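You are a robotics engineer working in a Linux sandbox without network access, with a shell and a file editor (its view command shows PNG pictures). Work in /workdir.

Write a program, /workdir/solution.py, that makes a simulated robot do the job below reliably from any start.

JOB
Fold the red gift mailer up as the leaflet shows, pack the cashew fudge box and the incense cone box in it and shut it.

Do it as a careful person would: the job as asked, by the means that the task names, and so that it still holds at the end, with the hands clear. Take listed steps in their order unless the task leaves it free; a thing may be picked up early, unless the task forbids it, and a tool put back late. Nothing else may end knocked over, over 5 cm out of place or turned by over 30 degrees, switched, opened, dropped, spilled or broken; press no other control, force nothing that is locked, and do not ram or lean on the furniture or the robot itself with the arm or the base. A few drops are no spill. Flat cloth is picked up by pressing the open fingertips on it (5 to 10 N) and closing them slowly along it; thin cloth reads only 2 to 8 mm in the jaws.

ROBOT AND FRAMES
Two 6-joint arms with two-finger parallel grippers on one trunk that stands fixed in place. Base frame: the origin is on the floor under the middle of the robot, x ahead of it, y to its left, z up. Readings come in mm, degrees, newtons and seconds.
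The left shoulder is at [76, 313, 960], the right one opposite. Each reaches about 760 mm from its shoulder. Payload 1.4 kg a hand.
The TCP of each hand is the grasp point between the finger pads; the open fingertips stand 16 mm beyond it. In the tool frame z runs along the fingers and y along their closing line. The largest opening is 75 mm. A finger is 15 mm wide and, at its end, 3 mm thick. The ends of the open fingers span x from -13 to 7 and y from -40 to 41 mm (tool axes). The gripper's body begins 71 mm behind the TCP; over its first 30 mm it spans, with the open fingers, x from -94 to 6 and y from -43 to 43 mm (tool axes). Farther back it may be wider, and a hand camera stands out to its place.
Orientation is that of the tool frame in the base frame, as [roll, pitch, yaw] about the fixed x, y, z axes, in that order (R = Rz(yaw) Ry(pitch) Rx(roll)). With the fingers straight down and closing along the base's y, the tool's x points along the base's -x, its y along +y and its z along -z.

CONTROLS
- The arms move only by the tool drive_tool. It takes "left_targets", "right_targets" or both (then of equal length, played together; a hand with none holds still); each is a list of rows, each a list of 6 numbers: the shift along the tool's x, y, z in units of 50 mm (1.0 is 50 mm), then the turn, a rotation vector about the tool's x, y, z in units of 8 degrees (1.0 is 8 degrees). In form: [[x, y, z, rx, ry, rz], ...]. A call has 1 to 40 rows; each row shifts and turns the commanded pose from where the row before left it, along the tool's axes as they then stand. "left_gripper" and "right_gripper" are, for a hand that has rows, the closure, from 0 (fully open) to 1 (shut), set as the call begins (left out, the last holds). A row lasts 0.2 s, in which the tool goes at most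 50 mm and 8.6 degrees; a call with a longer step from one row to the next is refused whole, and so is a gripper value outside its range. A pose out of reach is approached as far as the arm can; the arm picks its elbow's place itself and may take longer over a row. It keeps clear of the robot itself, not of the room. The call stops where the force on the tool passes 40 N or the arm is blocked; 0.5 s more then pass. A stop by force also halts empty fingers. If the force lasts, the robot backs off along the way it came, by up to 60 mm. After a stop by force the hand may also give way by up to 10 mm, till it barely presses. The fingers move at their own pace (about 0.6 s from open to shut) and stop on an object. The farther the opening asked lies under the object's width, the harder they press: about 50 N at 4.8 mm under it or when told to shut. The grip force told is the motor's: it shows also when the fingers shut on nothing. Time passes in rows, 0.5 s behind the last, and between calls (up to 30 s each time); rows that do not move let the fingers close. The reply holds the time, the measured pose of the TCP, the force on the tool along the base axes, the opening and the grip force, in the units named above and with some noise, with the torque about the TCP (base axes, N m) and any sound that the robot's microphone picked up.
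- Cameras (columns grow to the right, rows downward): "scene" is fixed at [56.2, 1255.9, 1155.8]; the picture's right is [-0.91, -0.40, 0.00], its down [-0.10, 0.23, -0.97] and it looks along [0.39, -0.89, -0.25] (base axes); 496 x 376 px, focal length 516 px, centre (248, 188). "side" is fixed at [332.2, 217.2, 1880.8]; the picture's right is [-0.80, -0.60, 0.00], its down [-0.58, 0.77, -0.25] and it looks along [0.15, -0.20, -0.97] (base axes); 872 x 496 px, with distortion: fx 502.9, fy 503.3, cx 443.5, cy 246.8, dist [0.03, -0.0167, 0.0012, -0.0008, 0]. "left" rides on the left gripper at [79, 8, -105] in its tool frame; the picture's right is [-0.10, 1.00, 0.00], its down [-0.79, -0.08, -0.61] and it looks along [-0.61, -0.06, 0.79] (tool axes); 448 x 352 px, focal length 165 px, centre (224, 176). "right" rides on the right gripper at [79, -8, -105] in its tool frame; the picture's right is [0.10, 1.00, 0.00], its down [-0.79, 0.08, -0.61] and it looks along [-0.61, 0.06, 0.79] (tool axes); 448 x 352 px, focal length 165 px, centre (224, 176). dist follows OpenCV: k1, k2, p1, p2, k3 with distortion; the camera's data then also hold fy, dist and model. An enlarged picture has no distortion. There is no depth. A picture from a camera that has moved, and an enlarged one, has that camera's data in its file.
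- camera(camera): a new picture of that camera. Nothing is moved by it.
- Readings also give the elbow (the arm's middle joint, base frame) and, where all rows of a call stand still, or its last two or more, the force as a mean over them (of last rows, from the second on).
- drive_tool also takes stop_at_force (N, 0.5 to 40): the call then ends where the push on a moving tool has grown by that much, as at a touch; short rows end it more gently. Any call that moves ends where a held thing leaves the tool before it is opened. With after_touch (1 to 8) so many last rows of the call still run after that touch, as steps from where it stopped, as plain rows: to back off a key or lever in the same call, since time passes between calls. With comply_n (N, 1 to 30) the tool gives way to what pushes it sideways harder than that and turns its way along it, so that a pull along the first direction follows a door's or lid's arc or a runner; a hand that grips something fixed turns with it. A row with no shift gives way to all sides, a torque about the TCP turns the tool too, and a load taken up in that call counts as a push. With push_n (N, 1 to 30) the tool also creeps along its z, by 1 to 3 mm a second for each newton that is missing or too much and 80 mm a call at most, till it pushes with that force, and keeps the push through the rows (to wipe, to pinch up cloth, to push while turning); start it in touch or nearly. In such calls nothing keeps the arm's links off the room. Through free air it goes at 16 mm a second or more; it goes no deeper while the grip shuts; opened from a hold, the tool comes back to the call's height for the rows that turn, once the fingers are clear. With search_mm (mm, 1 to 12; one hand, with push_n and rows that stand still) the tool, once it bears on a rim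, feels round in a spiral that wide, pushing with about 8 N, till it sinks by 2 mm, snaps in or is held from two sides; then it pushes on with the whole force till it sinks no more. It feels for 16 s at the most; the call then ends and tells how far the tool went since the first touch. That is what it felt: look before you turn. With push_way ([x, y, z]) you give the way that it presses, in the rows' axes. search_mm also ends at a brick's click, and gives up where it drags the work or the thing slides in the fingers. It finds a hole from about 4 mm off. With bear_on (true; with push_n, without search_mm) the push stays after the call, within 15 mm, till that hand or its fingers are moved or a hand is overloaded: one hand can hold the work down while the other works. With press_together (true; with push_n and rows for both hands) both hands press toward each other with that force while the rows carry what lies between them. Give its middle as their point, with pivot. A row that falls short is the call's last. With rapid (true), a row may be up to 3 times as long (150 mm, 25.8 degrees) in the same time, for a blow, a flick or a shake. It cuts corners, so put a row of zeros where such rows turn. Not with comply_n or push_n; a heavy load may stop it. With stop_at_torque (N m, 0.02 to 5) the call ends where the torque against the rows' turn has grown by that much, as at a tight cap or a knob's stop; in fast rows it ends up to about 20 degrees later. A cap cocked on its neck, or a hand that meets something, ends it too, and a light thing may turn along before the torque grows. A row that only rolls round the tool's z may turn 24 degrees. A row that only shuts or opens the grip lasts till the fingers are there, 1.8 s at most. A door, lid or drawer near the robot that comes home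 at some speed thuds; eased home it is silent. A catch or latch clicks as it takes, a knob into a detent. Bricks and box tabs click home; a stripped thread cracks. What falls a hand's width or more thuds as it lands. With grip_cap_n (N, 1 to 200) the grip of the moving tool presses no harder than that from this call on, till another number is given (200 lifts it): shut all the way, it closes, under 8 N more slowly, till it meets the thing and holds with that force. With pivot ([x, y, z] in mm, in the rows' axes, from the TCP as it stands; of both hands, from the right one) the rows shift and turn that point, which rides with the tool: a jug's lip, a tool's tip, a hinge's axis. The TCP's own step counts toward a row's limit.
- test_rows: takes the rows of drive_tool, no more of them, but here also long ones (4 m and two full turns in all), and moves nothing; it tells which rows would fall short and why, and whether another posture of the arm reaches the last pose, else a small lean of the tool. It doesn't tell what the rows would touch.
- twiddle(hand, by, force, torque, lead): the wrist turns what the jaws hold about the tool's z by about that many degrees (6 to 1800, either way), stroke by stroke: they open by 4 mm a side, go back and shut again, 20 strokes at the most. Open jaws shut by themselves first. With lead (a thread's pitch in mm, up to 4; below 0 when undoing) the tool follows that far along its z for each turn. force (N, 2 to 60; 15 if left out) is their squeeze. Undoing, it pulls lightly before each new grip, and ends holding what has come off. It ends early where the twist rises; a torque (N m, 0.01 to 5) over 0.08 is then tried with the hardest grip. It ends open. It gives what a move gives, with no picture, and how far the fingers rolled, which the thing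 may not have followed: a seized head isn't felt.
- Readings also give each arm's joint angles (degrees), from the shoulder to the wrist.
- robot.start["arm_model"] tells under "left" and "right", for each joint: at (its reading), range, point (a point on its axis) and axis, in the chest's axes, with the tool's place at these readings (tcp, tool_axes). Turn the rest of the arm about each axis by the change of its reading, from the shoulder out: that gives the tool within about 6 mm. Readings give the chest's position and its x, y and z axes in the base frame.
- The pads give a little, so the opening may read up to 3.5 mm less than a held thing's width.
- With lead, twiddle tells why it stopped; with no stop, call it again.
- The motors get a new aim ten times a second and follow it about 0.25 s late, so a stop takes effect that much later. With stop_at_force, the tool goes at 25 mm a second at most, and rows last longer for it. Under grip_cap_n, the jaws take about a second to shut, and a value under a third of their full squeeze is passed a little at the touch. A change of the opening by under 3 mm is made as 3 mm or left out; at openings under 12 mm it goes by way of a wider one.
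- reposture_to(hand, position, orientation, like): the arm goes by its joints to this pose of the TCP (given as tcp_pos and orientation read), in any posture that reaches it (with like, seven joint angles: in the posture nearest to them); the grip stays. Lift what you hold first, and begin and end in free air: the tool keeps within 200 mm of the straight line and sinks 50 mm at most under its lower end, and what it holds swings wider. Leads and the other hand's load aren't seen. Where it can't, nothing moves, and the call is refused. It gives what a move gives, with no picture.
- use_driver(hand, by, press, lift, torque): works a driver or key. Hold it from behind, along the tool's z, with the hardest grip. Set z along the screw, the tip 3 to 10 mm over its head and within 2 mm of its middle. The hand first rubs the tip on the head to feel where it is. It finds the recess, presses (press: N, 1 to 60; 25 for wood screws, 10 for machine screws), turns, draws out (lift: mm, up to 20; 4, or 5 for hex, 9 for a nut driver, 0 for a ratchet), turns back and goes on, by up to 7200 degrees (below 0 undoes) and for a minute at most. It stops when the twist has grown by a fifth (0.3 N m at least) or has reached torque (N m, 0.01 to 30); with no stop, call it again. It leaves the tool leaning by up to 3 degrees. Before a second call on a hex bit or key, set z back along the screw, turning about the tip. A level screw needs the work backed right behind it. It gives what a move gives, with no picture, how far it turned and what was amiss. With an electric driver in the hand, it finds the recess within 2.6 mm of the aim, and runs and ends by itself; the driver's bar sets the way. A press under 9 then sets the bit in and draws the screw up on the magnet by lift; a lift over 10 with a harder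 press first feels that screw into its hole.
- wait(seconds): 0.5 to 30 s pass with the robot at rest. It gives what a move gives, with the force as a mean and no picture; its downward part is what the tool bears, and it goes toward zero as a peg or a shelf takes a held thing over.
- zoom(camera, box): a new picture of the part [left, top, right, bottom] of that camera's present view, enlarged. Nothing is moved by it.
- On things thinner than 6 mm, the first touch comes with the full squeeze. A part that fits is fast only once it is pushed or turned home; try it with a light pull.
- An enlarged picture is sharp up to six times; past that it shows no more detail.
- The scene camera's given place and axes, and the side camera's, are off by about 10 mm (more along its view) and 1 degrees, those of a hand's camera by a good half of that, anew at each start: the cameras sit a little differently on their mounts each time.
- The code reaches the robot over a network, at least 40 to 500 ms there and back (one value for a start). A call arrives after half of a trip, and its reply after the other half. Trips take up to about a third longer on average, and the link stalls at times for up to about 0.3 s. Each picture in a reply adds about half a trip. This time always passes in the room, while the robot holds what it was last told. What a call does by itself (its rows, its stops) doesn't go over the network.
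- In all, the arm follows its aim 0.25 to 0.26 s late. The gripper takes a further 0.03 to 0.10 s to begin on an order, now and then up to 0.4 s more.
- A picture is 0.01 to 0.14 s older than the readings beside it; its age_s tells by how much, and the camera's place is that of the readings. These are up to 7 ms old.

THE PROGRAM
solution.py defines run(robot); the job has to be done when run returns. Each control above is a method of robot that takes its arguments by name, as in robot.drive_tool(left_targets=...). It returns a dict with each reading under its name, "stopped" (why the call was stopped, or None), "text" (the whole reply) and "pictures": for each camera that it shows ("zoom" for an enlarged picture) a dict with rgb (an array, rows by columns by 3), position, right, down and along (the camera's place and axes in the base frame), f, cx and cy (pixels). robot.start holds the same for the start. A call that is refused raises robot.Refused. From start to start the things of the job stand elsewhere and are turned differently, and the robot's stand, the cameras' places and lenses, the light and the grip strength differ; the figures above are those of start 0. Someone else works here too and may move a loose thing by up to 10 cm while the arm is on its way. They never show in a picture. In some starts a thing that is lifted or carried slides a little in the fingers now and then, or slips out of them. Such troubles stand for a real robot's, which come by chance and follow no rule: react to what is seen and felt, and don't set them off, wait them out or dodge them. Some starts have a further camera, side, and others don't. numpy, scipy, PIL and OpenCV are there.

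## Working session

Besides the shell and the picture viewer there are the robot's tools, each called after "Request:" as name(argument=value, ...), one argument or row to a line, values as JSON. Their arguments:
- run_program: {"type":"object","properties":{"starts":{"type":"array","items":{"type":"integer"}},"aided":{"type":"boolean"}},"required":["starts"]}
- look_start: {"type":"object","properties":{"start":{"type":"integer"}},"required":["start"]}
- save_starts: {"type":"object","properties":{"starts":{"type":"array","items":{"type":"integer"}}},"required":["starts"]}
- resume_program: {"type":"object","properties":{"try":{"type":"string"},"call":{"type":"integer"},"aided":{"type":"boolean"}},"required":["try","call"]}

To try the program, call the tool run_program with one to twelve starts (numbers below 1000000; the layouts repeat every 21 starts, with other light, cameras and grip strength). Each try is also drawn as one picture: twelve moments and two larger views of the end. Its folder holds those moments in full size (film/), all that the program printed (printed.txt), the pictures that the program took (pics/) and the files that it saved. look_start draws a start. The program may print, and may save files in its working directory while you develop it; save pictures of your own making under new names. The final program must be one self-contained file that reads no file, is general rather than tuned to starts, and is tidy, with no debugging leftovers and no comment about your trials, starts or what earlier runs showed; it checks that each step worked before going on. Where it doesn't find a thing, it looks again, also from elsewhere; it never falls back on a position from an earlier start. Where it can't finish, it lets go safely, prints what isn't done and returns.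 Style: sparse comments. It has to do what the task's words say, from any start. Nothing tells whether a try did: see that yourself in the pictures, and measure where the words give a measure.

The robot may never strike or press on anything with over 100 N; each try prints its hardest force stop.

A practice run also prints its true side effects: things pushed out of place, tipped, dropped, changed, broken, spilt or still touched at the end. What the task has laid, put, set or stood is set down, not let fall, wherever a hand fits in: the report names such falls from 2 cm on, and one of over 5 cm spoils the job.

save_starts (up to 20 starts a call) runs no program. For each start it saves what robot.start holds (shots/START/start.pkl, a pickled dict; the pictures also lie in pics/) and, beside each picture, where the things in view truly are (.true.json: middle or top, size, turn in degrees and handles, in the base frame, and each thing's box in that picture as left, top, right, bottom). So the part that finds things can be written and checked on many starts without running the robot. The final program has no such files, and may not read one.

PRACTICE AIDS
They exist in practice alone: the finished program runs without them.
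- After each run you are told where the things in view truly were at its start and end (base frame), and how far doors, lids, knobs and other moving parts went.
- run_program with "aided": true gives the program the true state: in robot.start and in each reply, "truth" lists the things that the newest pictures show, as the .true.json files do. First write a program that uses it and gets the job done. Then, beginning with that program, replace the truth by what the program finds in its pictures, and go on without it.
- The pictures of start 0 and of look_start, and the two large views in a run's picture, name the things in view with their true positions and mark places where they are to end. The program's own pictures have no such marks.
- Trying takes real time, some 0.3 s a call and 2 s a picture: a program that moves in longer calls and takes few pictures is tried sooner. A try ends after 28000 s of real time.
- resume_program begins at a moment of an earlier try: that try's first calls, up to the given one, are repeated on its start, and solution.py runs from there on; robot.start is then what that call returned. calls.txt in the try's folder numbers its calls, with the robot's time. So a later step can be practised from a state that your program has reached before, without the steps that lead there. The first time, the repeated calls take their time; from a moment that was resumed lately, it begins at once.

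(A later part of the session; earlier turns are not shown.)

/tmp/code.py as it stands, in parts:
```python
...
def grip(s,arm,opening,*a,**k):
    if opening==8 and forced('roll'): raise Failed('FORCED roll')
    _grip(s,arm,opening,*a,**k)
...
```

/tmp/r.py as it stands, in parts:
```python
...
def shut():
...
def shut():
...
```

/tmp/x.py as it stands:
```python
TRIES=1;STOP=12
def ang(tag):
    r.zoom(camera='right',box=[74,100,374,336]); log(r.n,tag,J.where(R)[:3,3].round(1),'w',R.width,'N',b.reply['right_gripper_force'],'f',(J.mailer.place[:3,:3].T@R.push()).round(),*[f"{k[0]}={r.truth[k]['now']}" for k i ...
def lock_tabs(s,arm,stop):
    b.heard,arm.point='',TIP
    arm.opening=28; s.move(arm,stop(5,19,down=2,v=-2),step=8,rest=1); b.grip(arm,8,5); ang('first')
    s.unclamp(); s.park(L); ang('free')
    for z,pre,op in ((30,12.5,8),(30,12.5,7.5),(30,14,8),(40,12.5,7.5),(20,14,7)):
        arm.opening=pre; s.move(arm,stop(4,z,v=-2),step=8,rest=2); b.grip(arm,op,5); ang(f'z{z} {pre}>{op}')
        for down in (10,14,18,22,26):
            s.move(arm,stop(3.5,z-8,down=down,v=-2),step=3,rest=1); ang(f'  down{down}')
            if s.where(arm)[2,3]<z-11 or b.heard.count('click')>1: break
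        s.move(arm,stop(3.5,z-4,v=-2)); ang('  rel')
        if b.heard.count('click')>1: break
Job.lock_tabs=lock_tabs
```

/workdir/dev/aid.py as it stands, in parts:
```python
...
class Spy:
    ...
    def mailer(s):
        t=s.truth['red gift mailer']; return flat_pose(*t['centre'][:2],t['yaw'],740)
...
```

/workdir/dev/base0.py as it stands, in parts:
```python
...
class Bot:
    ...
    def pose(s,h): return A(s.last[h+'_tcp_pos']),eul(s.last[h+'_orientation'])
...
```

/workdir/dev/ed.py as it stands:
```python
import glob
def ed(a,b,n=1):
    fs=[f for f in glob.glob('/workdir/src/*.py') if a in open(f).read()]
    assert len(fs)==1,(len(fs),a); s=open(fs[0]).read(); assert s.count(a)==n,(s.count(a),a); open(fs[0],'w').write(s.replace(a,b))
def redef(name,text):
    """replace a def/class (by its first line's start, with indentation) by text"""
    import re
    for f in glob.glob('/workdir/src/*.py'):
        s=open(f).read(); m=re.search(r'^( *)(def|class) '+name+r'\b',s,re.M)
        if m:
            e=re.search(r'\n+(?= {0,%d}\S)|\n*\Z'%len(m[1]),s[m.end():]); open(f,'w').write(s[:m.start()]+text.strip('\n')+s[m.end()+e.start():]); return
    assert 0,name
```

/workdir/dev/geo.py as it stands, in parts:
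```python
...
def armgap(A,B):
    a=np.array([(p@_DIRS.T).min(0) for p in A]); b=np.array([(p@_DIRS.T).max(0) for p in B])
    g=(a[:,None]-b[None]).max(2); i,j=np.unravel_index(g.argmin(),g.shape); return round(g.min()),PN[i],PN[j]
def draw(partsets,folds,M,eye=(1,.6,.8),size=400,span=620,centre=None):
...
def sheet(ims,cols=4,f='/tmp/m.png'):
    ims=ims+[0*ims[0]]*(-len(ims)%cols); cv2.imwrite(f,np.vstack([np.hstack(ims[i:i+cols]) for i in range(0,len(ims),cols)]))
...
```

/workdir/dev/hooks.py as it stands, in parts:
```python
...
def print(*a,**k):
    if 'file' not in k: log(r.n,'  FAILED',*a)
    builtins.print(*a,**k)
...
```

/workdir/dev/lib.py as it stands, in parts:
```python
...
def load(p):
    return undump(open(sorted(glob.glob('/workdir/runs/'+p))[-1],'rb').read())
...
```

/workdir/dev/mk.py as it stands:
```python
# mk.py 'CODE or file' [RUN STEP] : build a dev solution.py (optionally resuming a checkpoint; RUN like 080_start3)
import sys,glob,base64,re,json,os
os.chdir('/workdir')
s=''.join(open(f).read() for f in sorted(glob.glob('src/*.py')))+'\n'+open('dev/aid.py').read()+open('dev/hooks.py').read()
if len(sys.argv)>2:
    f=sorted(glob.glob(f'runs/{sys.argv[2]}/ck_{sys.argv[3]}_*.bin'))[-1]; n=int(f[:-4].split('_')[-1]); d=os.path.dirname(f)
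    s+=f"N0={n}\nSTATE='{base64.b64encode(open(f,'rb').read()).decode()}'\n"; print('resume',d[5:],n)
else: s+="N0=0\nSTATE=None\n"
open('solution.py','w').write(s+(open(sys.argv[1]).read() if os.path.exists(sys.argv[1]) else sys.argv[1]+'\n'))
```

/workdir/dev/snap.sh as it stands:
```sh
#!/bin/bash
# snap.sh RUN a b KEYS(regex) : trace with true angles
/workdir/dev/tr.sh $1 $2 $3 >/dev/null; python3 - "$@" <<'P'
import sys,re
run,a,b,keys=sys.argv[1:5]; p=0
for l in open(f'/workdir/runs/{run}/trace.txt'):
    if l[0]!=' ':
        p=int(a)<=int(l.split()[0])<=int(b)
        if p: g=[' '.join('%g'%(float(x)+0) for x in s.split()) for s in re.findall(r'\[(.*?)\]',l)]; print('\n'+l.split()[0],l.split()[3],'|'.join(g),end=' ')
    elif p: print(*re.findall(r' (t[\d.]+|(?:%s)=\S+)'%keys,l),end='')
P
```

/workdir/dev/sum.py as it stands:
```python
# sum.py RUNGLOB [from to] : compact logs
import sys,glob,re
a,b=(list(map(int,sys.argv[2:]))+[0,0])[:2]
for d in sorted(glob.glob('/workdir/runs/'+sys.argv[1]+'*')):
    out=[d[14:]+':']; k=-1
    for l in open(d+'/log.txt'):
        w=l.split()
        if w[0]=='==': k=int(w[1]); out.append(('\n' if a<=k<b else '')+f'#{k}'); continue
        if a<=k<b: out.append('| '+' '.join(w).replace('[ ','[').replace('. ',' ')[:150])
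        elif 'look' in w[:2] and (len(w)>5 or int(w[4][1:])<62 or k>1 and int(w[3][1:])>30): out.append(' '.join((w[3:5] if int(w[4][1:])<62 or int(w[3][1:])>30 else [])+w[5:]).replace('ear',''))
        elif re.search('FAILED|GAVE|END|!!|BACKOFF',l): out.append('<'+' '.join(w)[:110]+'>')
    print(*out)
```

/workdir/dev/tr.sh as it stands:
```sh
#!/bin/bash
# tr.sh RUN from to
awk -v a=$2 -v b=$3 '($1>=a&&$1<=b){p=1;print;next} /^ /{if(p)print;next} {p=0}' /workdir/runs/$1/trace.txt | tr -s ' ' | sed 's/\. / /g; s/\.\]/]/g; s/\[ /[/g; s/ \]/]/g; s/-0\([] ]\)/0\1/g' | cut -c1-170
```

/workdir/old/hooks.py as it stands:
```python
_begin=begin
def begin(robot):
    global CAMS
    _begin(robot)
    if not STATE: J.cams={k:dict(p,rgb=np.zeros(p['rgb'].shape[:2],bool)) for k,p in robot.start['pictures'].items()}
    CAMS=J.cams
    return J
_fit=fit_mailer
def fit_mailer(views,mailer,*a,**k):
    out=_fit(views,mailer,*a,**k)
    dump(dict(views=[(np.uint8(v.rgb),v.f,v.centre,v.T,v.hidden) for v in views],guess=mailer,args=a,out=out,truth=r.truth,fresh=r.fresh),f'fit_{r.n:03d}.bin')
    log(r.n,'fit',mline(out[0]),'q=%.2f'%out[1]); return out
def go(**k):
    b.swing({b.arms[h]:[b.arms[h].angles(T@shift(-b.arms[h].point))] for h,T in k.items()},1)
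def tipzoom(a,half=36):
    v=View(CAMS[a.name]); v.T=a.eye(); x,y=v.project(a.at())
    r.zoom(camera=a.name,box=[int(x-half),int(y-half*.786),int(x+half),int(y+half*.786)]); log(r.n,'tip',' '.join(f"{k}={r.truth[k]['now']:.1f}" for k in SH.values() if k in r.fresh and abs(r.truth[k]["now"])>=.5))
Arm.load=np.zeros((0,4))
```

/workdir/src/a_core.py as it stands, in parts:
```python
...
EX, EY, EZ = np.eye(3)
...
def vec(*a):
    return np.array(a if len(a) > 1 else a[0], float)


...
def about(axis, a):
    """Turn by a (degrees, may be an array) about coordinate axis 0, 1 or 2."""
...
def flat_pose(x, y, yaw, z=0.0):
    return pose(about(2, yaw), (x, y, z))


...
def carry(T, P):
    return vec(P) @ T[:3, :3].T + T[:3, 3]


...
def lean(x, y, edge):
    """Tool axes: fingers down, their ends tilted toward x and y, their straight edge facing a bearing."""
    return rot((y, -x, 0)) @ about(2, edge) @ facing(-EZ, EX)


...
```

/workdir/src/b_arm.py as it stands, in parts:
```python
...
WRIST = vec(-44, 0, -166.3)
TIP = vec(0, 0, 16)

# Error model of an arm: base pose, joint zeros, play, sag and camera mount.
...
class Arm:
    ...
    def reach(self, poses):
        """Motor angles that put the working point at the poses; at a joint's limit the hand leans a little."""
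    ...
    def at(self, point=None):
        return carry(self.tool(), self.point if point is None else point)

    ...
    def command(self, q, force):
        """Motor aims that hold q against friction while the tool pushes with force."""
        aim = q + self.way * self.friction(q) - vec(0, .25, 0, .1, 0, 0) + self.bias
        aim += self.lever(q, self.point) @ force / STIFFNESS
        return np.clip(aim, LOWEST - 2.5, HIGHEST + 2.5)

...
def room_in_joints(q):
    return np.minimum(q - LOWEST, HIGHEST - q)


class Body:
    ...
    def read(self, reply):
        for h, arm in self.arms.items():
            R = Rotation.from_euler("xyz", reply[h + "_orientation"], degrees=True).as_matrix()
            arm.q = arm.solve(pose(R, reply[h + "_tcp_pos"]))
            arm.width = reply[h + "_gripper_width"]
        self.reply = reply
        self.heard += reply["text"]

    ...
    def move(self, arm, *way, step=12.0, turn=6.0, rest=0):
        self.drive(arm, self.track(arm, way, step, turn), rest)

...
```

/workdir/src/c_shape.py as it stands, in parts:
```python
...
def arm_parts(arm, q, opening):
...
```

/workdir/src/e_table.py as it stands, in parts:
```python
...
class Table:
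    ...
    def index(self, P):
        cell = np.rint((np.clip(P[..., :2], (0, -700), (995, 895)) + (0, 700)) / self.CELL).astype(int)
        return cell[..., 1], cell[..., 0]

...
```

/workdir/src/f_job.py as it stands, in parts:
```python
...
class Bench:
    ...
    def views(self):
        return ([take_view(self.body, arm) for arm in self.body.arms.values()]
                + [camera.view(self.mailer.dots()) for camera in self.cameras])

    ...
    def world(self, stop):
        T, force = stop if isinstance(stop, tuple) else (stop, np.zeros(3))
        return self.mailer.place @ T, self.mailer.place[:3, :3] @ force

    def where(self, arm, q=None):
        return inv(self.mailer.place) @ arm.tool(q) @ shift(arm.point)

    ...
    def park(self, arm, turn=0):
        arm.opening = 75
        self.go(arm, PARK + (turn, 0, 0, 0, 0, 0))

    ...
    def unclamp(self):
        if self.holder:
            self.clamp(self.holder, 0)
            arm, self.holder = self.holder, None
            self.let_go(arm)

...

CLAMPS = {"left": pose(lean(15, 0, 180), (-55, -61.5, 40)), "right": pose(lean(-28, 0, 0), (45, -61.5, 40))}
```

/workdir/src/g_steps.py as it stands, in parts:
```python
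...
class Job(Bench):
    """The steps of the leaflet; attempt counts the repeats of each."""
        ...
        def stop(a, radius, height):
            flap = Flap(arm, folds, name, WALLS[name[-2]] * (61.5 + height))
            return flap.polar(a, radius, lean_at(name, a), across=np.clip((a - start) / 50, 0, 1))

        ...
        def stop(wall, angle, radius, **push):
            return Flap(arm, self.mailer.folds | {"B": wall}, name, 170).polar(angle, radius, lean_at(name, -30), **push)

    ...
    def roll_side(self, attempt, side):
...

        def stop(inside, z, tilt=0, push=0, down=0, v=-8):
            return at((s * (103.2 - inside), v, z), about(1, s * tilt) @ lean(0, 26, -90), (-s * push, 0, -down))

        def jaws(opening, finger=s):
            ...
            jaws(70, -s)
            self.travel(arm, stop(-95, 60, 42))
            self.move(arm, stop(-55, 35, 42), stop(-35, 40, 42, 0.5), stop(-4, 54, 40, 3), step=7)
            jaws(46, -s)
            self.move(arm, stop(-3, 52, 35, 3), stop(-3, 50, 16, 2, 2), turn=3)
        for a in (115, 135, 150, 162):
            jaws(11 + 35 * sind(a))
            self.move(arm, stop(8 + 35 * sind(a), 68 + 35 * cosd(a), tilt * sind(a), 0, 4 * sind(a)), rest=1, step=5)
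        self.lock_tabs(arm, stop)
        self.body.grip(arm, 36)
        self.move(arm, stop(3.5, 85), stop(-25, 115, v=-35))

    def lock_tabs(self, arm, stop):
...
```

```bash
cd /workdir && cat > /tmp/e.py <<'E'
exec(open('/workdir/dev/ed.py').read())
ed('pose(lean(15, 0, 180), (-55, -61.5, 40))','pose(lean(24, 0, 180), (-60, -61.5, 40))')
E
python3 /tmp/e.py; sed -i "/s.unclamp(); s.park(L)/d" /tmp/x.py; cat >> /tmp/x.py <<'E'
_rs=Job.roll_side
def rs(s,attempt,side): s.park(R); s.unclamp(); _rs(s,attempt,side)
Job.roll_side=rs
E
python3 dev/mk.py /tmp/x.py 086_start325 11; (for l in $(seq 0 19); do PERT=1 python3 dev/dry.py $l; done > /tmp/dry.txt 2>&1 &)
```

```text
resume 086_start325 318
```

Request:
resume_program(
  try="086_start325",
  call=318,
  aided=true,
)

```text
start 325: the program ran to its end; ended at 690 s after 82 calls; force stops 0; side effects: gift box front is still touched; picture: runs/089_start325/film.png
truly, at the start (base frame, mm): red gift mailer middle [501.0, 197.0, 741.0], turned -133.0 degrees; cashew fudge box middle [454.0, -196.0, 753.0], turned 78.0 degrees; red gift mailer inside top [504.0, 194.0, 743.0], turned -133.0 degrees; incense cone box middle [362.0, -180.0, 752.0], turned 83.0 degrees; gold gift tray middle [410.0, -188.0, 746.0], turned 80.0 degrees; red gift mailer front wall middle [434.0, 260.0, 741.0], turned to 0.0 degrees (shut 90.0, open 0.0); red gift mailer left front ear middle [522.0, 352.0, 741.0], turned to -0.0 degrees (shut 90.0, open 0.0); red gift mailer right front ear middle [347.0, 167.0, 741.0], turned to -0.0 degrees (shut 90.0, open 0.0)
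truly, at the end (base frame, mm): red gift mailer middle [408.0, 206.0, 742.0], turned -90.0 degrees; cashew fudge box middle [454.0, -196.0, 753.0], turned 78.0 degrees; red gift mailer inside top [412.0, 206.0, 743.0], turned -90.0 degrees; incense cone box middle [362.0, -180.0, 752.0], turned 83.0 degrees; red gift mailer left front ear middle [375.0, 307.0, 772.0], turned to 88.3 degrees (shut 90.0, open 0.0); red gift mailer front wall middle [347.0, 206.0, 773.0], turned to 90.1 degrees (shut 90.0, open 0.0); red gift mailer right inner wall middle [407.0, 92.0, 808.0], turned to 69.7 degrees (shut 90.0, open 0.0); red gift mailer right wall top middle [407.0, 63.0, 794.0], turned to 38.6 degrees (shut 90.0, open 0.0); red gift mailer right front ear middle [373.0, 105.0, 772.0], turned to 87.1 degrees (shut 90.0, open 0.0); red gift mailer left outer wall middle [409.0, 341.0, 742.0], turned to 0.6 degrees (shut 90.0, open 0.0); red gift mailer right outer wall middle [407.0, 83.0, 766.0], turned to 51.3 degrees (shut 90.0, open 0.0); red gift mailer left back ear middle [447.0, 308.0, 775.0], turned to 83.9 degrees (shut 90.0, open 0.0); red gift mailer right lid wing middle [484.0, 90.0, 865.0], turned to 0.0 degrees (shut 90.0, open 0.0); red gift mailer right back ear middle [445.0, 101.0, 775.0], turned to 81.5 degrees (shut 90.0, open 0.0); red gift mailer left wall top middle [409.0, 376.0, 742.0], turned to 1.2 degrees (shut 90.0, open 0.0); red gift mailer back wall middle [473.0, 205.0, 773.0], turned to 83.0 degrees (shut 90.0, open 0.0)
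truly, parts that move: red gift mailer front wall turns from 90 (shut) to 0 (open) degrees: 0 at the start, 0 to 90.4 on the way, 90.1 at the end; red gift mailer left front ear turns from 90 (shut) to 0 (open) degrees: -0 at the start, -0 to 88.3 on the way, 88.3 at the end; red gift mailer right front ear turns from 90 (shut) to 0 (open) degrees: -0 at the start, -0 to 90.1 on the way, 87.1 at the end; red gift mailer right inner wall turns from 90 (shut) to 0 (open) degrees: 1.4 at the start, 1.3 to 116.7 on the way, 69.7 at the end; red gift mailer right wall top turns from 90 (shut) to 0 (open) degrees: 1.4 at the start, 1.3 to 70.7 on the way, 38.6 at the end; red gift mailer left outer wall turns from 90 (shut) to 0 (open) degrees: 0.8 at the start, 0.6 to 0.8 on the way, 0.6 at the end; red gift mailer left back ear turns from 90 (shut) to 0 (open) degrees: 83.9 at the start, 83.9 to 83.9 on the way, 83.9 at the end; red gift mailer right outer wall turns from 90 (shut) to 0 (open) degrees: 41.9 at the start, 41.2 to 90.4 on the way, 51.3 at the end
```

```bash
cd /workdir && cat runs/089_start325/log.txt | tr -s ' ' | cut -c1-230; cat /tmp/dry.txt | cut -c1-200
```

```text
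== 11 lock the right wall call 318 0s clock 593.5
327 look 375,249,-94 d4 q80
334 look 401,203,-92 d2 q90
349 first [100. -6.3 16.5] w 8.7 N 24.4 f [ 0. 0. -2.] o=90.0 t=69.2 i=110.8 B=82.7 [-5.6, -7.7, 2.1]
352 z30 12.5>8 [99.9 -3.1 23.8] w 8.7 N 36.8 f [ 0. 0. -1.] o=90.3 t=66.9 i=113.0 B=83.0 [2.4, 4.0, 0.0]
354 down10 [99.9 -7.2 17. ] w 8.4 N 37.0 f [ 0. 1. -10.] o=90.3 t=66.7 i=113.2 B=83.0 [2.1, 3.5, 14.0]
356 rel [100.1 -2.7 23.3] w 8.4 N 37.3 f [-0. 0. -1.] o=90.3 t=66.7 i=113.3 B=83.0 [0.7, 0.8, -0.5]
359 z30 12.5>7.5 [99.8 -3.7 24.6] w 9.0 N 9.6 f [ 0. -0. 0.] o=90.3 t=65.6 i=114.2 B=83.0 [1.7, 0.2, 0.3]
361 down10 [100.3 -6.4 17.3] w 9.2 N 10.6 f [ 0. 0. -10.] o=90.3 t=65.8 i=114.1 B=83.0 [1.5, 1.5, 13.0]
363 rel [100.5 -2.8 22.8] w 9.0 N 9.3 f [ 0. -0. -0.] o=90.3 t=66.0 i=113.9 B=83.0 [-1.1, -0.5, -0.5]
366 z30 14>8 [100. -2. 25.5] w 8.7 N 22.9 f [ 0. -0. 0.] o=90.3 t=64.6 i=115.2 B=83.0 [0.6, 0.5, -0.1]
368 down10 [100.3 -5.2 19.1] w 8.7 N 23.2 f [ 1. -0. -9.] o=90.3 t=64.6 i=115.2 B=83.0 [0.6, 3.6, 16.1]
370 down14 [100.7 -7.2 17.5] w 8.7 N 22.7 f [ 1. -0. -13.] o=90.3 t=64.6 i=115.2 B=83.0 [-0.3, 1.7, 18.3]
372 rel [100.6 -1.7 24.9] w 8.7 N 23.2 f [ 0. -1. 0.] o=90.3 t=64.6 i=115.2 B=83.0 [-3.2, -3.7, 0.1]
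375 z40 12.5>7.5 [100. -2.6 33.6] w 9.0 N 8.5 f [ 0. -0. 0.] o=90.3 t=63.0 i=116.7 B=83.0 [1.7, 0.7, -4.0]
377 down10 [100.2 -6.1 25.6] w 8.7 N 13.9 f [ 1. -0. -9.] o=90.3 t=63.2 i=116.6 B=83.0 [1.0, 3.4, 12.7]
379 rel [100.6 -1.8 31.8] w 8.7 N 14.4 f [ 0. -1. 0.] o=90.3 t=63.2 i=116.6 B=83.0 [-0.1, 1.4, -3.8]
382 z20 14>7 [100.8 -1.8 26. ] w 8.7 N 24.5 f [-1. 1. -2.] o=90.3 t=63.5 i=116.2 B=83.0 [0.4, -0.6, 5.7]
384 down10 [100.3 -4.7 22. ] w 8.7 N 24.3 f [ -1. 2. -13.] o=90.3 t=63.5 i=116.2 B=83.0 [-1.7, -0.2, 19.2]
386 down14 [101.5 -6.1 19.6] w 8.7 N 24.2 f [ -1. 1. -16.] o=90.3 t=63.5 i=116.2 B=83.0 [0.2, 0.2, 21.4]
388 down18 [102. -8.3 17.5] w 8.7 N 24.7 f [ -0. 1. -20.] o=90.3 t=63.6 i=116.2 B=83.0 [-0.8, -0.3, 25.3]
390 down22 [103.8 -10.9 11.5] w 8.7 N 24.3 f [ 0. 1. -23.] o=90.3 t=64.0 i=115.8 B=83.0 [-0.8, 2.1, 26.9]
392 down26 [103.4 -12.5 10. ] w 8.7 N 24.2 f [ 0. 1. -26.] o=90.3 t=65.1 i=114.7 B=83.0 [0.7, 2.9, 30.8]
394 rel [100.8 -0.4 27.8] w 8.7 N 24.7 f [-1. 1. -4.] o=90.3 t=65.8 i=114.0 B=83.0 [-1.0, -2.1, 1.4]
400 look 401,204,-92 d1 q82 F=90 B=83 outerR=51 topR=39 innerR=70
GAVE UP 11
END 11 400 252s
2 pick cost 148 tilt 34 [376. 188.] -113
```

```bash
cd /workdir && python3 - <<'E'
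s=open('/tmp/x.py').read()
a=s.index("    for z,pre,op in"); e=s.index("Job.lock_tabs=")
s=s[:a]+'''    for z,pre,op in ((38,28,8),(38,28,8),(38,12.5,7.5),(38,12.5,7.5),(38,12.5,7.5),(38,12.5,7),(25,12.5,7.5),(25,12.5,7.5)):
        b.grip(arm,pre,2); s.move(arm,stop(4,z,v=-2),step=8,rest=1); b.grip(arm,op,5); ang(f'z{z} {pre}>{op}'); N=b.reply['right_gripper_force']
        if N>21: continue
        for down in (1.1*N+2,1.1*N+5,1.1*N+8):
            s.move(arm,stop(3.5,z-8,down=min(down,27),v=-2),step=3,rest=2); ang(f'  down{down:.0f}')
            if b.heard.count('click')>1: break
        s.move(arm,stop(3.5,z-10,v=-2)); ang('  rel')
        if b.heard.count('click')>1: break
'''+s[e:]
open('/tmp/x.py','w').write(s)
E
python3 dev/mk.py /tmp/x.py 086_start325 11
```

```text
resume 086_start325 318
```

Request:
resume_program(
  try="086_start325",
  call=318,
  aided=true,
)

```text
start 325: the program ran to its end; ended at 734 s after 117 calls; force stops 0; side effects: gift box front is still touched; picture: runs/090_start325/film.png
truly, at the start (base frame, mm): red gift mailer middle [501.0, 197.0, 741.0], turned -133.0 degrees; cashew fudge box middle [454.0, -196.0, 753.0], turned 78.0 degrees; red gift mailer inside top [504.0, 194.0, 743.0], turned -133.0 degrees; incense cone box middle [362.0, -180.0, 752.0], turned 83.0 degrees; gold gift tray middle [410.0, -188.0, 746.0], turned 80.0 degrees; red gift mailer front wall middle [434.0, 260.0, 741.0], turned to 0.0 degrees (shut 90.0, open 0.0); red gift mailer left front ear middle [522.0, 352.0, 741.0], turned to -0.0 degrees (shut 90.0, open 0.0); red gift mailer right front ear middle [347.0, 167.0, 741.0], turned to -0.0 degrees (shut 90.0, open 0.0)
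truly, at the end (base frame, mm): red gift mailer middle [407.0, 206.0, 742.0], turned -91.0 degrees; cashew fudge box middle [454.0, -196.0, 753.0], turned 78.0 degrees; red gift mailer inside top [411.0, 206.0, 743.0], turned -91.0 degrees; incense cone box middle [362.0, -180.0, 752.0], turned 83.0 degrees; red gift mailer left front ear middle [374.0, 307.0, 772.0], turned to 88.3 degrees (shut 90.0, open 0.0); red gift mailer front wall middle [346.0, 207.0, 773.0], turned to 90.3 degrees (shut 90.0, open 0.0); red gift mailer right inner wall middle [406.0, 93.0, 808.0], turned to 69.1 degrees (shut 90.0, open 0.0); red gift mailer right wall top middle [406.0, 63.0, 794.0], turned to 40.5 degrees (shut 90.0, open 0.0); red gift mailer right front ear middle [373.0, 105.0, 772.0], turned to 87.2 degrees (shut 90.0, open 0.0); red gift mailer left outer wall middle [409.0, 341.0, 742.0], turned to 0.5 degrees (shut 90.0, open 0.0); red gift mailer left back ear middle [446.0, 308.0, 775.0], turned to 83.9 degrees (shut 90.0, open 0.0); red gift mailer right outer wall middle [406.0, 83.0, 766.0], turned to 51.3 degrees (shut 90.0, open 0.0); red gift mailer right lid wing middle [482.0, 90.0, 865.0], turned to 0.0 degrees (shut 90.0, open 0.0); red gift mailer right back ear middle [444.0, 102.0, 775.0], turned to 81.7 degrees (shut 90.0, open 0.0); red gift mailer left wall top middle [409.0, 376.0, 742.0], turned to 1.2 degrees (shut 90.0, open 0.0); red gift mailer back wall middle [473.0, 205.0, 773.0], turned to 83.3 degrees (shut 90.0, open 0.0)
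truly, parts that move: red gift mailer front wall turns from 90 (shut) to 0 (open) degrees: 0 at the start, 0 to 91.1 on the way, 90.3 at the end; red gift mailer left front ear turns from 90 (shut) to 0 (open) degrees: -0 at the start, -0 to 88.3 on the way, 88.3 at the end; red gift mailer right front ear turns from 90 (shut) to 0 (open) degrees: -0 at the start, -0 to 90.1 on the way, 87.2 at the end; red gift mailer right inner wall turns from 90 (shut) to 0 (open) degrees: 1.4 at the start, 1.3 to 116.2 on the way, 69.1 at the end; red gift mailer right wall top turns from 90 (shut) to 0 (open) degrees: 1.4 at the start, 1.3 to 72.1 on the way, 40.5 at the end; red gift mailer left outer wall turns from 90 (shut) to 0 (open) degrees: 0.8 at the start, 0.5 to 0.8 on the way, 0.5 at the end; red gift mailer left back ear turns from 90 (shut) to 0 (open) degrees: 83.9 at the start, 83.9 to 83.9 on the way, 83.9 at the end; red gift mailer right outer wall turns from 90 (shut) to 0 (open) degrees: 41.9 at the start, 41.1 to 90.4 on the way, 51.3 at the end
```

```bash
cd /workdir && cat runs/090_start325/log.txt | tr -s ' ' | sed 's/ B=.*//; s/ o=90..//' | cut -c1-200; cat /tmp/dry.txt | cut -c1-200
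```

```text
== 11 lock the right wall call 318 0s clock 593.5
327 look 375,249,-94 d4 q82
334 look 400,204,-92 d2 q88
349 first [99.8 -5.6 16.8] w 8.7 N 22.3 f [-0. 1. -3.] t=69.1 i=111.0
353 z38 28>8 [99.7 -0.4 38.6] w 9.0 N 6.1 f [-1. 0. -2.] t=66.6 i=113.3
355 down9 [99.8 -3.5 28.1] w 9.2 N 7.7 f [ -0. 0. -10.] t=66.7 i=113.2
357 down12 [100.5 -5.1 20.1] w 9.2 N 7.7 f [ 1. -1. -10.] t=67.0 i=112.9
359 down15 [100.8 -8. 8.8] w 9.2 N 7.9 f [ 3. -2. -9.] t=68.2 i=111.8
361 rel [100.6 -2.6 13.2] w 9.2 N 6.8 f [ 2. -2. 3.] t=68.4 i=111.6
365 z38 28>8 [99.5 1.1 38.8] w 8.4 N 32.4 f [-0. -0. -2.] t=63.6 i=116.2
369 z38 12.5>7.5 [99.5 0.8 39.3] w 8.7 N 18.7 f [-0. -0. -2.] t=64.4 i=115.4
371 down23 [101.6 -7.7 25.3] w 9.0 N 19.3 f [ 1. -0. -22.] t=66.8 i=113.1
373 down26 [102.8 -9.6 17.3] w 9.0 N 20.4 f [ 1. -1. -23.] t=68.3 i=111.7
375 down29 [102.8 -10.2 13.1] w 9.2 N 21.4 f [ 2. -1. -24.] t=69.5 i=110.5
377 rel [100.3 0.7 27.6] w 9.0 N 19.3 f [-0. -0. -1.] t=70.1 i=110.0
381 z38 12.5>7.5 [99.5 0.1 33.1] w 9.0 N 11.6 f [ 1. -1. 0.] t=65.4 i=114.4
383 down15 [100.9 -4.7 20.3] w 9.2 N 13.2 f [ 1. -1. -12.] t=66.1 i=113.8
385 down18 [100.6 -6.3 17.4] w 9.2 N 12.9 f [ 2. -1. -14.] t=67.2 i=112.7
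387 down21 [101.9 -8.8 8.7] w 9.2 N 12.9 f [ 3. -2. -15.] t=68.4 i=111.6
389 rel [100.1 -1.1 16.4] w 9.0 N 12.1 f [ 1. -2. 2.] t=69.0 i=111.0
393 z38 12.5>7.5 [99.8 -1.1 33.6] w 9.0 N 13.9 f [ 0. -1. 0.] t=65.0 i=114.9
395 down17 [102.1 -7.4 20.4] w 9.0 N 14.5 f [ 1. -1. -15.] t=65.6 i=114.2
397 down20 [101.9 -8.8 16.7] w 9.2 N 15.0 f [ 2. -1. -17.] t=66.9 i=113.1
399 down23 [101.7 -10.1 8.5] w 9.2 N 15.5 f [ 2. -2. -18.] t=68.2 i=111.8
401 rel [100.5 -1.4 16.5] w 9.0 N 13.9 f [ 1. -1. 2.] t=68.9 i=111.1
405 z38 12.5>7 [100. -0.9 35.2] w 8.7 N 20.6 f [ 0. -0. -1.] t=64.1 i=115.7
407 down25 [102.9 -10.1 19.2] w 8.7 N 20.7 f [ 1. -0. -22.] t=66.4 i=113.5
409 down28 [103.2 -11.7 15.7] w 8.7 N 20.9 f [ 1. -1. -24.] t=67.7 i=112.3
411 down31 [103.2 -11.7 15.6] w 8.7 N 20.7 f [ 1. -1. -24.] t=68.9 i=111.1
413 rel [100.9 -0.4 30.8] w 8.7 N 20.9 f [-0. 0. -1.] t=69.3 i=110.7
417 z25 12.5>7.5 [100.6 -0.3 29.6] w 8.7 N 17.2 f [-0. 0. -2.] t=65.8 i=114.1
419 down21 [102.3 -7.4 17.2] w 9.2 N 19.6 f [ -0. 1. -21.] t=66.8 i=113.2
421 down24 [102.9 -9.2 8.8] w 9.2 N 19.6 f [ 1. -0. -22.] t=68.3 i=111.7
423 down27 [103.6 -10.7 0.2] w 9.2 N 20.5 f [ 2. -1. -23.] t=70.1 i=110.0
425 rel [100.7 0.2 13.7] w 9.0 N 18.1 f [ 0. -1. -1.] t=71.1 i=109.0
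429 z25 12.5>7.5 [100.4 -0.2 22.8] w 8.7 N 21.4 f [-0. -0. -1.] t=65.5 i=114.3
435 look 400,205,-92 d2 q83 F=90
GAVE UP 11
END 11 435 374s
2 pick cost 148 tilt 34 [376. 188.] -113
16 10 fold the right wall up [376. 258.] beam=(6,cam,crease_side)
```

```bash
cd /workdir; cat > /tmp/t.py <<'E'
exec(open('/workdir/dev/lib.py').read())
J=load('086_start325/ck_11_*'); L,R=J.left,J.right; J.mailer.place=flat_pose(400,202,-91,J.table.z)
def virt(a,stop,op):
    a.point=TIP; T,F=J.world(stop); q=a.reach([T])[0]; a.way=a.bias=np.zeros(6); c=a.command(q,F); e=a.error; a.error=0*e; P=arm_parts(a,c,op); a.error=e; return P,(c-q).round(),room_in_joints(c).round()
ims=[]
for s,arm,other in ((1,R,L),(-1,L,R)):
    for bear in (15,0):
        H=virt(other,(CLAMPS[other.name],-bear*EZ),3)[0]; out=[]
        for down in (0,8,15,22):
            P,lag,room=virt(arm,at((s*99.7,25,13),lean(0,47,-90),(0,0,-down)),9); out.append(armgap(H,P))
            if not bear and down==0: ims+=[draw([H,P],J.mailer.folds|dict(outerR=90,topR=70,innerR=110),J.mailer.place,eye=e,size=320,span=480) for e in((-.2,-s,.15),(-1,-.3*s,.6))]
        print(s,bear,*out,lag,room)
sheet(ims,4)
E
python3 /tmp/t.py | tr -d "'"; cat /tmp/dry.txt
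```

```text
1 15 (41, f2, plate) (25, plate, j5) (18, f3, j5) (32, f2, j5) [  0.   8.   5.  14. -10.  -0.] [106.  50.  64.  64.  54.  70.]
1 0 (31, lump, j5) (11, plate, j5) (13, f2, j5) (36, f2, j5) [  0.   8.   5.  14. -10.  -0.] [106.  50.  64.  64.  54.  70.]
-1 15 (66, j5, j5) (63, j5, j5) (63, j5, j5) (65, j5, j5) [ 0.  5.  4. 20.  0. -0.] [139.  81.  15.  62.  84. 113.]
-1 0 (36, f2, motor) (35, f2, j5) (32, f2, j5) (33, f2, j5) [ 0.  5.  4. 20.  0. -0.] [139.  81.  15.  62.  84. 113.]
2 pick cost 148 tilt 34 [376. 188.] -113
16 10 fold the right wall up [376. 258.] beam=(6,cam,crease_side)
```

View /tmp/m.png

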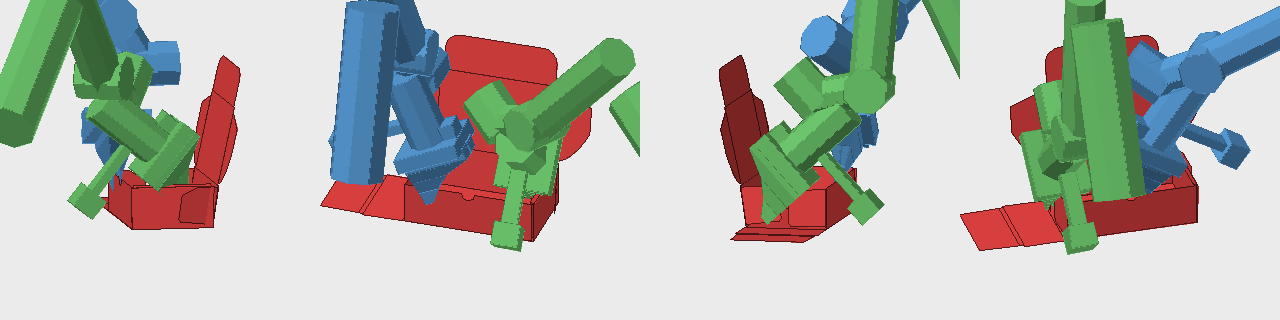

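```bash
cd /workdir && python3 - <<'E'
s=open('/tmp/x.py').read()
a=s.index("    for z,pre,op in"); e=s.index("Job.lock_tabs=")
s=s[:a]+'''    b.grip(arm,16,2); arm.point=vec(6,0,-68)
    def palm(z,down=0,l=45): return at((99.7,-38,z),lean(0,l,-90),(0,0,-down))
    s.move(arm,palm(84,0,30),palm(80),palm(74),step=4,turn=3,rest=1); ang('lean'); r.zoom(camera='side',box=[300,100,650,300])
    for z,down in ((68,1),(66,3),(66,6),(66,10),(66,15)):
        s.move(arm,palm(z,down),step=3,rest=1); ang(f'  down{down} tip {carry(s.where(arm),(0,0,84)).round()} lean {np.degrees(np.arccos(-s.where(arm)[2,2])):.0f}')
    s.views()
    for k in range(3):
        if b.heard.count('click')>1: break
        b.grip(arm,8,5); ang('shut'); b.grip(arm,13,3); ang('open')
    b.grip(arm,20,2); s.move(arm,palm(72),palm(90,0,26),step=4,turn=3); arm.point=TIP; ang('up')
'''+s[e:]
open('/tmp/x.py','w').write(s)
E
python3 dev/mk.py /tmp/x.py 086_start325 11
```

```text
resume 086_start325 318
```

Request:
resume_program(
  try="086_start325",
  call=318,
  aided=true,
)

```text
start 325: the program ran to its end; ended at 670 s after 66 calls; force stops 0; side effects: gift box front is still touched; picture: runs/091_start325/film.png
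truly, at the start (base frame, mm): red gift mailer middle [501.0, 197.0, 741.0], turned -133.0 degrees; cashew fudge box middle [454.0, -196.0, 753.0], turned 78.0 degrees; red gift mailer inside top [504.0, 194.0, 743.0], turned -133.0 degrees; incense cone box middle [362.0, -180.0, 752.0], turned 83.0 degrees; gold gift tray middle [410.0, -188.0, 746.0], turned 80.0 degrees; red gift mailer front wall middle [434.0, 260.0, 741.0], turned to 0.0 degrees (shut 90.0, open 0.0); red gift mailer left front ear middle [522.0, 352.0, 741.0], turned to -0.0 degrees (shut 90.0, open 0.0); red gift mailer right front ear middle [347.0, 167.0, 741.0], turned to -0.0 degrees (shut 90.0, open 0.0)
truly, at the end (base frame, mm): red gift mailer middle [409.0, 207.0, 742.0], turned -90.0 degrees; cashew fudge box middle [454.0, -196.0, 753.0], turned 78.0 degrees; red gift mailer inside top [413.0, 207.0, 743.0], turned -90.0 degrees; incense cone box middle [362.0, -180.0, 752.0], turned 83.0 degrees; red gift mailer left front ear middle [374.0, 307.0, 772.0], turned to 88.3 degrees (shut 90.0, open 0.0); red gift mailer front wall middle [347.0, 206.0, 773.0], turned to 89.7 degrees (shut 90.0, open 0.0); red gift mailer right wall top middle [409.0, 106.0, 805.0], turned to 82.2 degrees (shut 90.0, open 0.0); red gift mailer right front ear middle [375.0, 106.0, 772.0], turned to 89.5 degrees (shut 90.0, open 0.0); red gift mailer left outer wall middle [408.0, 342.0, 742.0], turned to 0.4 degrees (shut 90.0, open 0.0); red gift mailer left back ear middle [443.0, 310.0, 773.0], turned to 83.9 degrees (shut 90.0, open 0.0); red gift mailer right outer wall middle [409.0, 103.0, 773.0], turned to 89.6 degrees (shut 90.0, open 0.0); red gift mailer right inner wall middle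 [409.0, 110.0, 774.0], turned to 97.0 degrees (shut 90.0, open 0.0); red gift mailer right lid wing middle [475.0, 91.0, 865.0], turned to 0.0 degrees (shut 90.0, open 0.0); red gift mailer right back ear middle [444.0, 107.0, 773.0], turned to 89.5 degrees (shut 90.0, open 0.0); red gift mailer left wall top middle [408.0, 376.0, 742.0], turned to 1.2 degrees (shut 90.0, open 0.0); red gift mailer back wall middle [471.0, 207.0, 773.0], turned to 88.0 degrees (shut 90.0, open 0.0)
truly, parts that move: red gift mailer front wall turns from 90 (shut) to 0 (open) degrees: 0 at the start, 0 to 90.3 on the way, 89.7 at the end; red gift mailer left front ear turns from 90 (shut) to 0 (open) degrees: -0 at the start, -0 to 88.3 on the way, 88.3 at the end; red gift mailer right front ear turns from 90 (shut) to 0 (open) degrees: -0 at the start, -0 to 90.1 on the way, 89.5 at the end; red gift mailer right inner wall turns from 90 (shut) to 0 (open) degrees: 1.4 at the start, 1.3 to 111.4 on the way, 97 at the end; red gift mailer right wall top turns from 90 (shut) to 0 (open) degrees: 1.4 at the start, 1.3 to 82.2 on the way, 82.2 at the end; red gift mailer left outer wall turns from 90 (shut) to 0 (open) degrees: 0.8 at the start, 0.4 to 0.8 on the way, 0.4 at the end; red gift mailer left back ear turns from 90 (shut) to 0 (open) degrees: 83.9 at the start, 83.9 to 83.9 on the way, 83.9 at the end; red gift mailer right outer wall turns from 90 (shut) to 0 (open) degrees: 41.9 at the start, 41 to 90.4 on the way, 89.6 at the end
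```

```bash
cd /workdir && cat runs/091_start325/log.txt | tr -s ' ' | cut -c1-200; ls runs/091_start325/pics/*.png | tail -22 | xargs -n1 basename | tr '\n' ' '
```

```text
== 11 lock the right wall call 318 0s clock 593.5
327 look 375,250,-94 d3 q83
334 look 400,203,-92 d1 q90
349 first [99.9 -6.4 16. ] w 9.2 N 8.2 f [-0. 1. -3.] o=90.0 t=68.6 i=111.4 B=82.7 [-3.1, -5.1, 4.4]
352 lean [ 98.7 -46.6 73.6] w 15.7 N 0.3 f [-0. 2. -1.] o=89.8 t=66.3 i=107.5 B=83.2 [-1.1, -0.2, 3.5]
355 down1 tip [98. 12. 12.] lean 44 [ 98.4 -46.8 72.7] w 15.7 N 1.4 f [-1. 3. -3.] o=89.7 t=68.1 i=105.5 B=83.2 [-3.1, 1.1, 7.6]
357 down3 tip [98. 11. 11.] lean 44 [ 98.6 -47.3 71.7] w 15.7 N 1.2 f [-1. 3. -5.] o=89.6 t=70.3 i=103.5 B=83.2 [-2.1, 0.7, 10.3]
359 down6 tip [98. 10. 10.] lean 44 [ 98.4 -47.7 71. ] w 15.7 N 0.8 f [-1. 3. -8.] o=89.5 t=71.4 i=102.6 B=83.2 [-2.5, 0.5, 12.9]
361 down10 tip [98. 10. 10.] lean 44 [ 98.4 -48.8 69.7] w 16.0 N 1.8 f [ -1. 4. -13.] o=89.5 t=71.6 i=102.4 B=83.2 [-1.3, 2.2, 18.5]
363 down15 tip [98. 9. 8.] lean 44 [ 98.2 -49.8 68.3] w 15.7 N 2.0 f [ -1. 4. -18.] o=89.5 t=71.6 i=102.4 B=83.2 [-2.5, -1.8, 20.5]
369 shut [ 99.8 -49.5 68.3] w 9.0 N 18.9 f [ -1. 4. -19.] o=90.4 t=71.2 i=108.8 B=83.3 [-3.6, -1.3, 20.7]
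371 open [ 98.8 -49.3 68.3] w 13.2 N 0.1 f [ -1. 4. -19.] o=89.8 t=69.8 i=108.8 B=83.4 [-2.0, 0.6, 21.4]
373 shut [ 99.7 -49.2 67.9] w 9.0 N 21.5 f [ -1. 4. -19.] o=90.4 t=71.7 i=108.4 B=83.4 [-4.2, -3.5, 20.3]
 !! 374 ['heard: click, click']
375 open [ 98.5 -49.4 67.1] w 13.2 N 0.4 f [ -1. 4. -20.] o=89.6 t=81.2 i=98.1 B=87.9 [-2.7, 0.3, 20.0]
378 up [97. 6.1 18.2] w 20.2 N 0.1 f [ 0. -0. -1.] o=89.6 t=82.2 i=97.0 B=88.0 [-5.1, -6.7, 0.2]
384 look 400,204,-91 d3 q81 F=90 B=88 outerR=90 topR=82 innerR=97 VIS earFR:81/90 earBR:77/90
END 12 384 183s
376_zoom.png 392_zoom.png 395_zoom.png 396_zoom.png 398_zoom.png 400_zoom.png 402_zoom.png 404_zoom.png 406_zoom.png 407_left.png 408_right.png 409_zoom.png 410_zoom.png 412_zoom.png 414_zoom.png 417_zoom.png 419_zoom.png 422_zoom.png 425_left.png 426_right.png 427_zoom.png 428_zoom.png 
```

```bash
cd /workdir; cat > /tmp/e.py <<'E'
exec(open('/workdir/dev/ed.py').read())
ed("""        def stop(inside, z, tilt=0, push=0, down=0, v=-8):
            return at((s * (103.2 - inside), v, z), about(1, s * tilt) @ lean(0, 26, -90), (-s * push, 0, -down))
""","""        def stop(inside, z, tilt=0, push=0, down=0, v=-8, slant=26):
            return at((s * (103.2 - inside), v, z), about(1, s * tilt) @ lean(0, slant, -90), (-s * push, 0, -down))
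""")
ed("""        self.lock_tabs(arm, stop)
""","""        if not self.stroke_down(arm, stop):
            self.press_top(arm, stop)
""")
redef('lock_tabs','''
    def clicked(self):
        return self.body.heard.count("click") > 1

    def stroke_down(self, arm, stop):
        """Squeeze the rolled wall shut and draw its inner side down, so that the tabs enter their slots."""
        self.body.heard, arm.point = "", TIP
        for z in (19, 35) * 4:
            stuck, arm.opening = z < 20 and arm.width > 12, 28
            self.move(arm, stop(5, z, down=2 * stuck, v=-2), step=8, rest=1)
            self.body.grip(arm, 8, 5)
            self.move(arm, stop(3.5, z - 8, down=13, v=-2), step=3, rest=1)
            self.move(arm, stop(3.5, z - 4, v=-2))
            if self.clicked() or z > 20 and arm.width < 12:
                break
        return self.clicked()

    def press_top(self, arm, stop):
        """Bear on the wall's top with the heel of the hand while the fingertips keep it shut."""
        def heel(z, down=0, slant=45):
            return stop(3.5, z, down=down, v=-35, slant=slant)

        self.body.grip(arm, 16, 2)
        arm.point = HEEL
        self.move(arm, heel(84, slant=30), heel(80), heel(74), step=4, turn=3)
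        for opening, force in zip((9.5, 9, 8.5, 9.5, 9, 8), range(14, 26, 2)):
            if not self.clicked():
                self.body.grip(arm, opening, 5)
                self.move(arm, heel(66, 3), heel(66, force), step=3, rest=2)
                self.body.grip(arm, 14)
                self.move(arm, heel(72))
        self.body.grip(arm, 20, 2)
        self.move(arm, heel(92, slant=26), step=4, turn=3)
        arm.point = TIP
''')
ed("TIP = vec(0, 0, 16)\n","TIP, HEEL = vec(0, 0, 16), vec(6, 0, -68)\n")
E
python3 /tmp/e.py; cat > /tmp/x.py <<'E'
TRIES=1;STOP=14
_rs=Job.roll_side
def rs(s,attempt,side):
    if side=='R': s.park(R); s.unclamp()
    _rs(s,attempt,side)
Job.roll_side=rs
def sd(s,arm,stop):
    b.heard,arm.point='',TIP
    for k in range(3):
        arm.opening=28; s.move(arm,stop(5,19,down=2,v=-2),step=8,rest=1); b.grip(arm,8,5)
        if arm.width<12: break
    return False
Job.stroke_down=sd
_pt=Job.press_top
def pt(s,*a):
    global SNAP
    SNAP=(11,13); _pt(s,*a); SNAP=()
Job.press_top=pt
E
python3 dev/mk.py /tmp/x.py 086_start325 11
```

```text
resume 086_start325 318
```

Request:
resume_program(
  try="086_start325",
  call=318,
  aided=true,
)

```text
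start 325: the program ran to its end; ended at 752 s after 112 calls; force stops 0; side effects: gift box front is still touched; picture: runs/092_start325/film.png
truly, at the start (base frame, mm): red gift mailer middle [501.0, 197.0, 741.0], turned -133.0 degrees; cashew fudge box middle [454.0, -196.0, 753.0], turned 78.0 degrees; red gift mailer inside top [504.0, 194.0, 743.0], turned -133.0 degrees; incense cone box middle [362.0, -180.0, 752.0], turned 83.0 degrees; gold gift tray middle [410.0, -188.0, 746.0], turned 80.0 degrees; red gift mailer front wall middle [434.0, 260.0, 741.0], turned to 0.0 degrees (shut 90.0, open 0.0); red gift mailer left front ear middle [522.0, 352.0, 741.0], turned to -0.0 degrees (shut 90.0, open 0.0); red gift mailer right front ear middle [347.0, 167.0, 741.0], turned to -0.0 degrees (shut 90.0, open 0.0)
truly, at the end (base frame, mm): red gift mailer middle [407.0, 202.0, 742.0], turned -90.0 degrees; cashew fudge box middle [454.0, -196.0, 753.0], turned 78.0 degrees; red gift mailer inside top [411.0, 202.0, 743.0], turned -90.0 degrees; incense cone box middle [362.0, -180.0, 752.0], turned 83.0 degrees; red gift mailer front wall middle [346.0, 202.0, 773.0], turned to 90.6 degrees (shut 90.0, open 0.0); red gift mailer right front ear middle [374.0, 102.0, 771.0], turned to 89.6 degrees (shut 90.0, open 0.0); red gift mailer right inner wall middle [408.0, 106.0, 775.0], turned to 98.4 degrees (shut 90.0, open 0.0); red gift mailer right wall top middle [408.0, 102.0, 805.0], turned to 80.9 degrees (shut 90.0, open 0.0); red gift mailer left wall top middle [407.0, 302.0, 805.0], turned to 90.0 degrees (shut 90.0, open 0.0); red gift mailer right outer wall middle [408.0, 98.0, 773.0], turned to 89.6 degrees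 (shut 90.0, open 0.0); red gift mailer left front ear middle [373.0, 302.0, 771.0], turned to 89.5 degrees (shut 90.0, open 0.0); red gift mailer left outer wall middle [407.0, 305.0, 773.0], turned to 89.6 degrees (shut 90.0, open 0.0); red gift mailer left inner wall middle [407.0, 298.0, 774.0], turned to 89.3 degrees (shut 90.0, open 0.0); red gift mailer right back ear middle [442.0, 102.0, 772.0], turned to 89.5 degrees (shut 90.0, open 0.0); red gift mailer left lid wing middle [471.0, 318.0, 865.0], turned to -0.3 degrees (shut 90.0, open 0.0); red gift mailer left back ear middle [441.0, 302.0, 772.0], turned to 89.5 degrees (shut 90.0, open 0.0)
truly, parts that move: red gift mailer front wall turns from 90 (shut) to 0 (open) degrees: 0 at the start, 0 to 90.9 on the way, 90.6 at the end; red gift mailer left front ear turns from 90 (shut) to 0 (open) degrees: -0 at the start, -0 to 90 on the way, 89.5 at the end; red gift mailer right front ear turns from 90 (shut) to 0 (open) degrees: -0 at the start, -0 to 90.1 on the way, 89.6 at the end; red gift mailer right inner wall turns from 90 (shut) to 0 (open) degrees: 1.4 at the start, 1.3 to 111.6 on the way, 98.4 at the end; red gift mailer right wall top turns from 90 (shut) to 0 (open) degrees: 1.4 at the start, 1.3 to 80.9 on the way, 80.9 at the end; red gift mailer left outer wall turns from 90 (shut) to 0 (open) degrees: 0.8 at the start, 0.4 to 90.4 on the way, 89.6 at the end; red gift mailer left back ear turns from 90 (shut) to 0 (open) degrees: 83.9 at the start, 83.9 to 90 on the way, 89.5 at the end; red gift mailer right outer wall turns from 90 (shut) to 0 (open) degrees: 41.9 at the start, 41.2 to 90.4 on the way, 89.6 at the end
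```

```bash
cd /workdir && python3 dev/sum.py 092; dev/snap.sh 092_start325 345 460 'top.|inner.|B' | grep '=' | sed 's/top/t/g; s/inner/i/g'
```

```text
092_start325: #11 <!! 357 ['heard: click, click']> F=90 B=88 outerR=90 topR=81 innerR=98 VIS FR:81/90 BR:76/90 topR:89/81 #12 F=91 B=88 outerL=39 #13 <!! 415 ['heard: click, click']> F=91 B=90 outerL=90 topL=90 innerL=89 VIS FL:80/90 BL:79/90 <END 14 430 366s>
349 r 98 -2 19|100 -6 16|0 0 -2|0 1 -3 t0 B=83 tL=1 tR=67 iL=1? iR=110
351 r 100 -35 74|99 -45 74|0 0 0|0 3 0 t0 B=83 tL=1 tR=68 iL=1? iR=106
353 r 100 -35 74|100 -43 73|0 0 0|-1 3 -2 t0 B=83 tL=1 tR=68 iL=1? iR=112
355 r 100 -35 66|100 -46 68|0 0 -14|-1 3 -16 t0 B=83 tL=1 tR=74 iL=1? iR=106
357 r 100 -35 66|98 -46 68|0 0 -14|0 3 -17 t0 B=88 tL=1 tR=81 iL=1? iR=98
359 r 100 -35 72|98 -42 74|0 0 0|-1 3 -4 t0 B=88 tL=1 tR=81 iL=1? iR=98
361 r 100 -35 72|98 -42 74|0 0 0|-1 3 -4 t0 B=88 tL=1 tR=81 iL=1? iR=98
363 r 100 -35 92|99 -36 93|0 0 0|1 -1 2 t0 B=88 tL=1 tR=81 iL=1? iR=98
409 l -98 -2 19|-100 -3 18|0 0 -2|0 0 -2 t0 B=88? tL=79 tR=81 iL=101 iR=98
411 l -100 -35 74|-101 -38 71|0 0 0|0 -1 1 t0 B=88 tL=80 tR=81 iL=100 iR=98
413 l -100 -35 74|-100 -37 72|0 0 0|0 -1 1 t0 B=88 tL=80 tR=81 iL=100 iR=98
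415 l -100 -35 66|-101 -38 68|0 0 -14|1 4 -22 t0 B=89 tL=90 tR=81 iL=90 iR=98
417 l -100 -35 66|-100 -38 68|0 0 -14|0 4 -22 t0 B=89 tL=90 tR=81 iL=89 iR=98
419 l -100 -35 72|-100 -38 71|0 0 0|0 0 -2 t0 B=89 tL=90 tR=81 iL=89 iR=98
421 l -100 -35 72|-100 -38 70|0 0 0|0 0 -1 t0 B=89 tL=90 tR=81 iL=89 iR=98
423 l -100 -35 92|-100 -30 93|0 0 0|0 -2 1 t0 B=89? tL=90 tR=81 iL=89 iR=98
```

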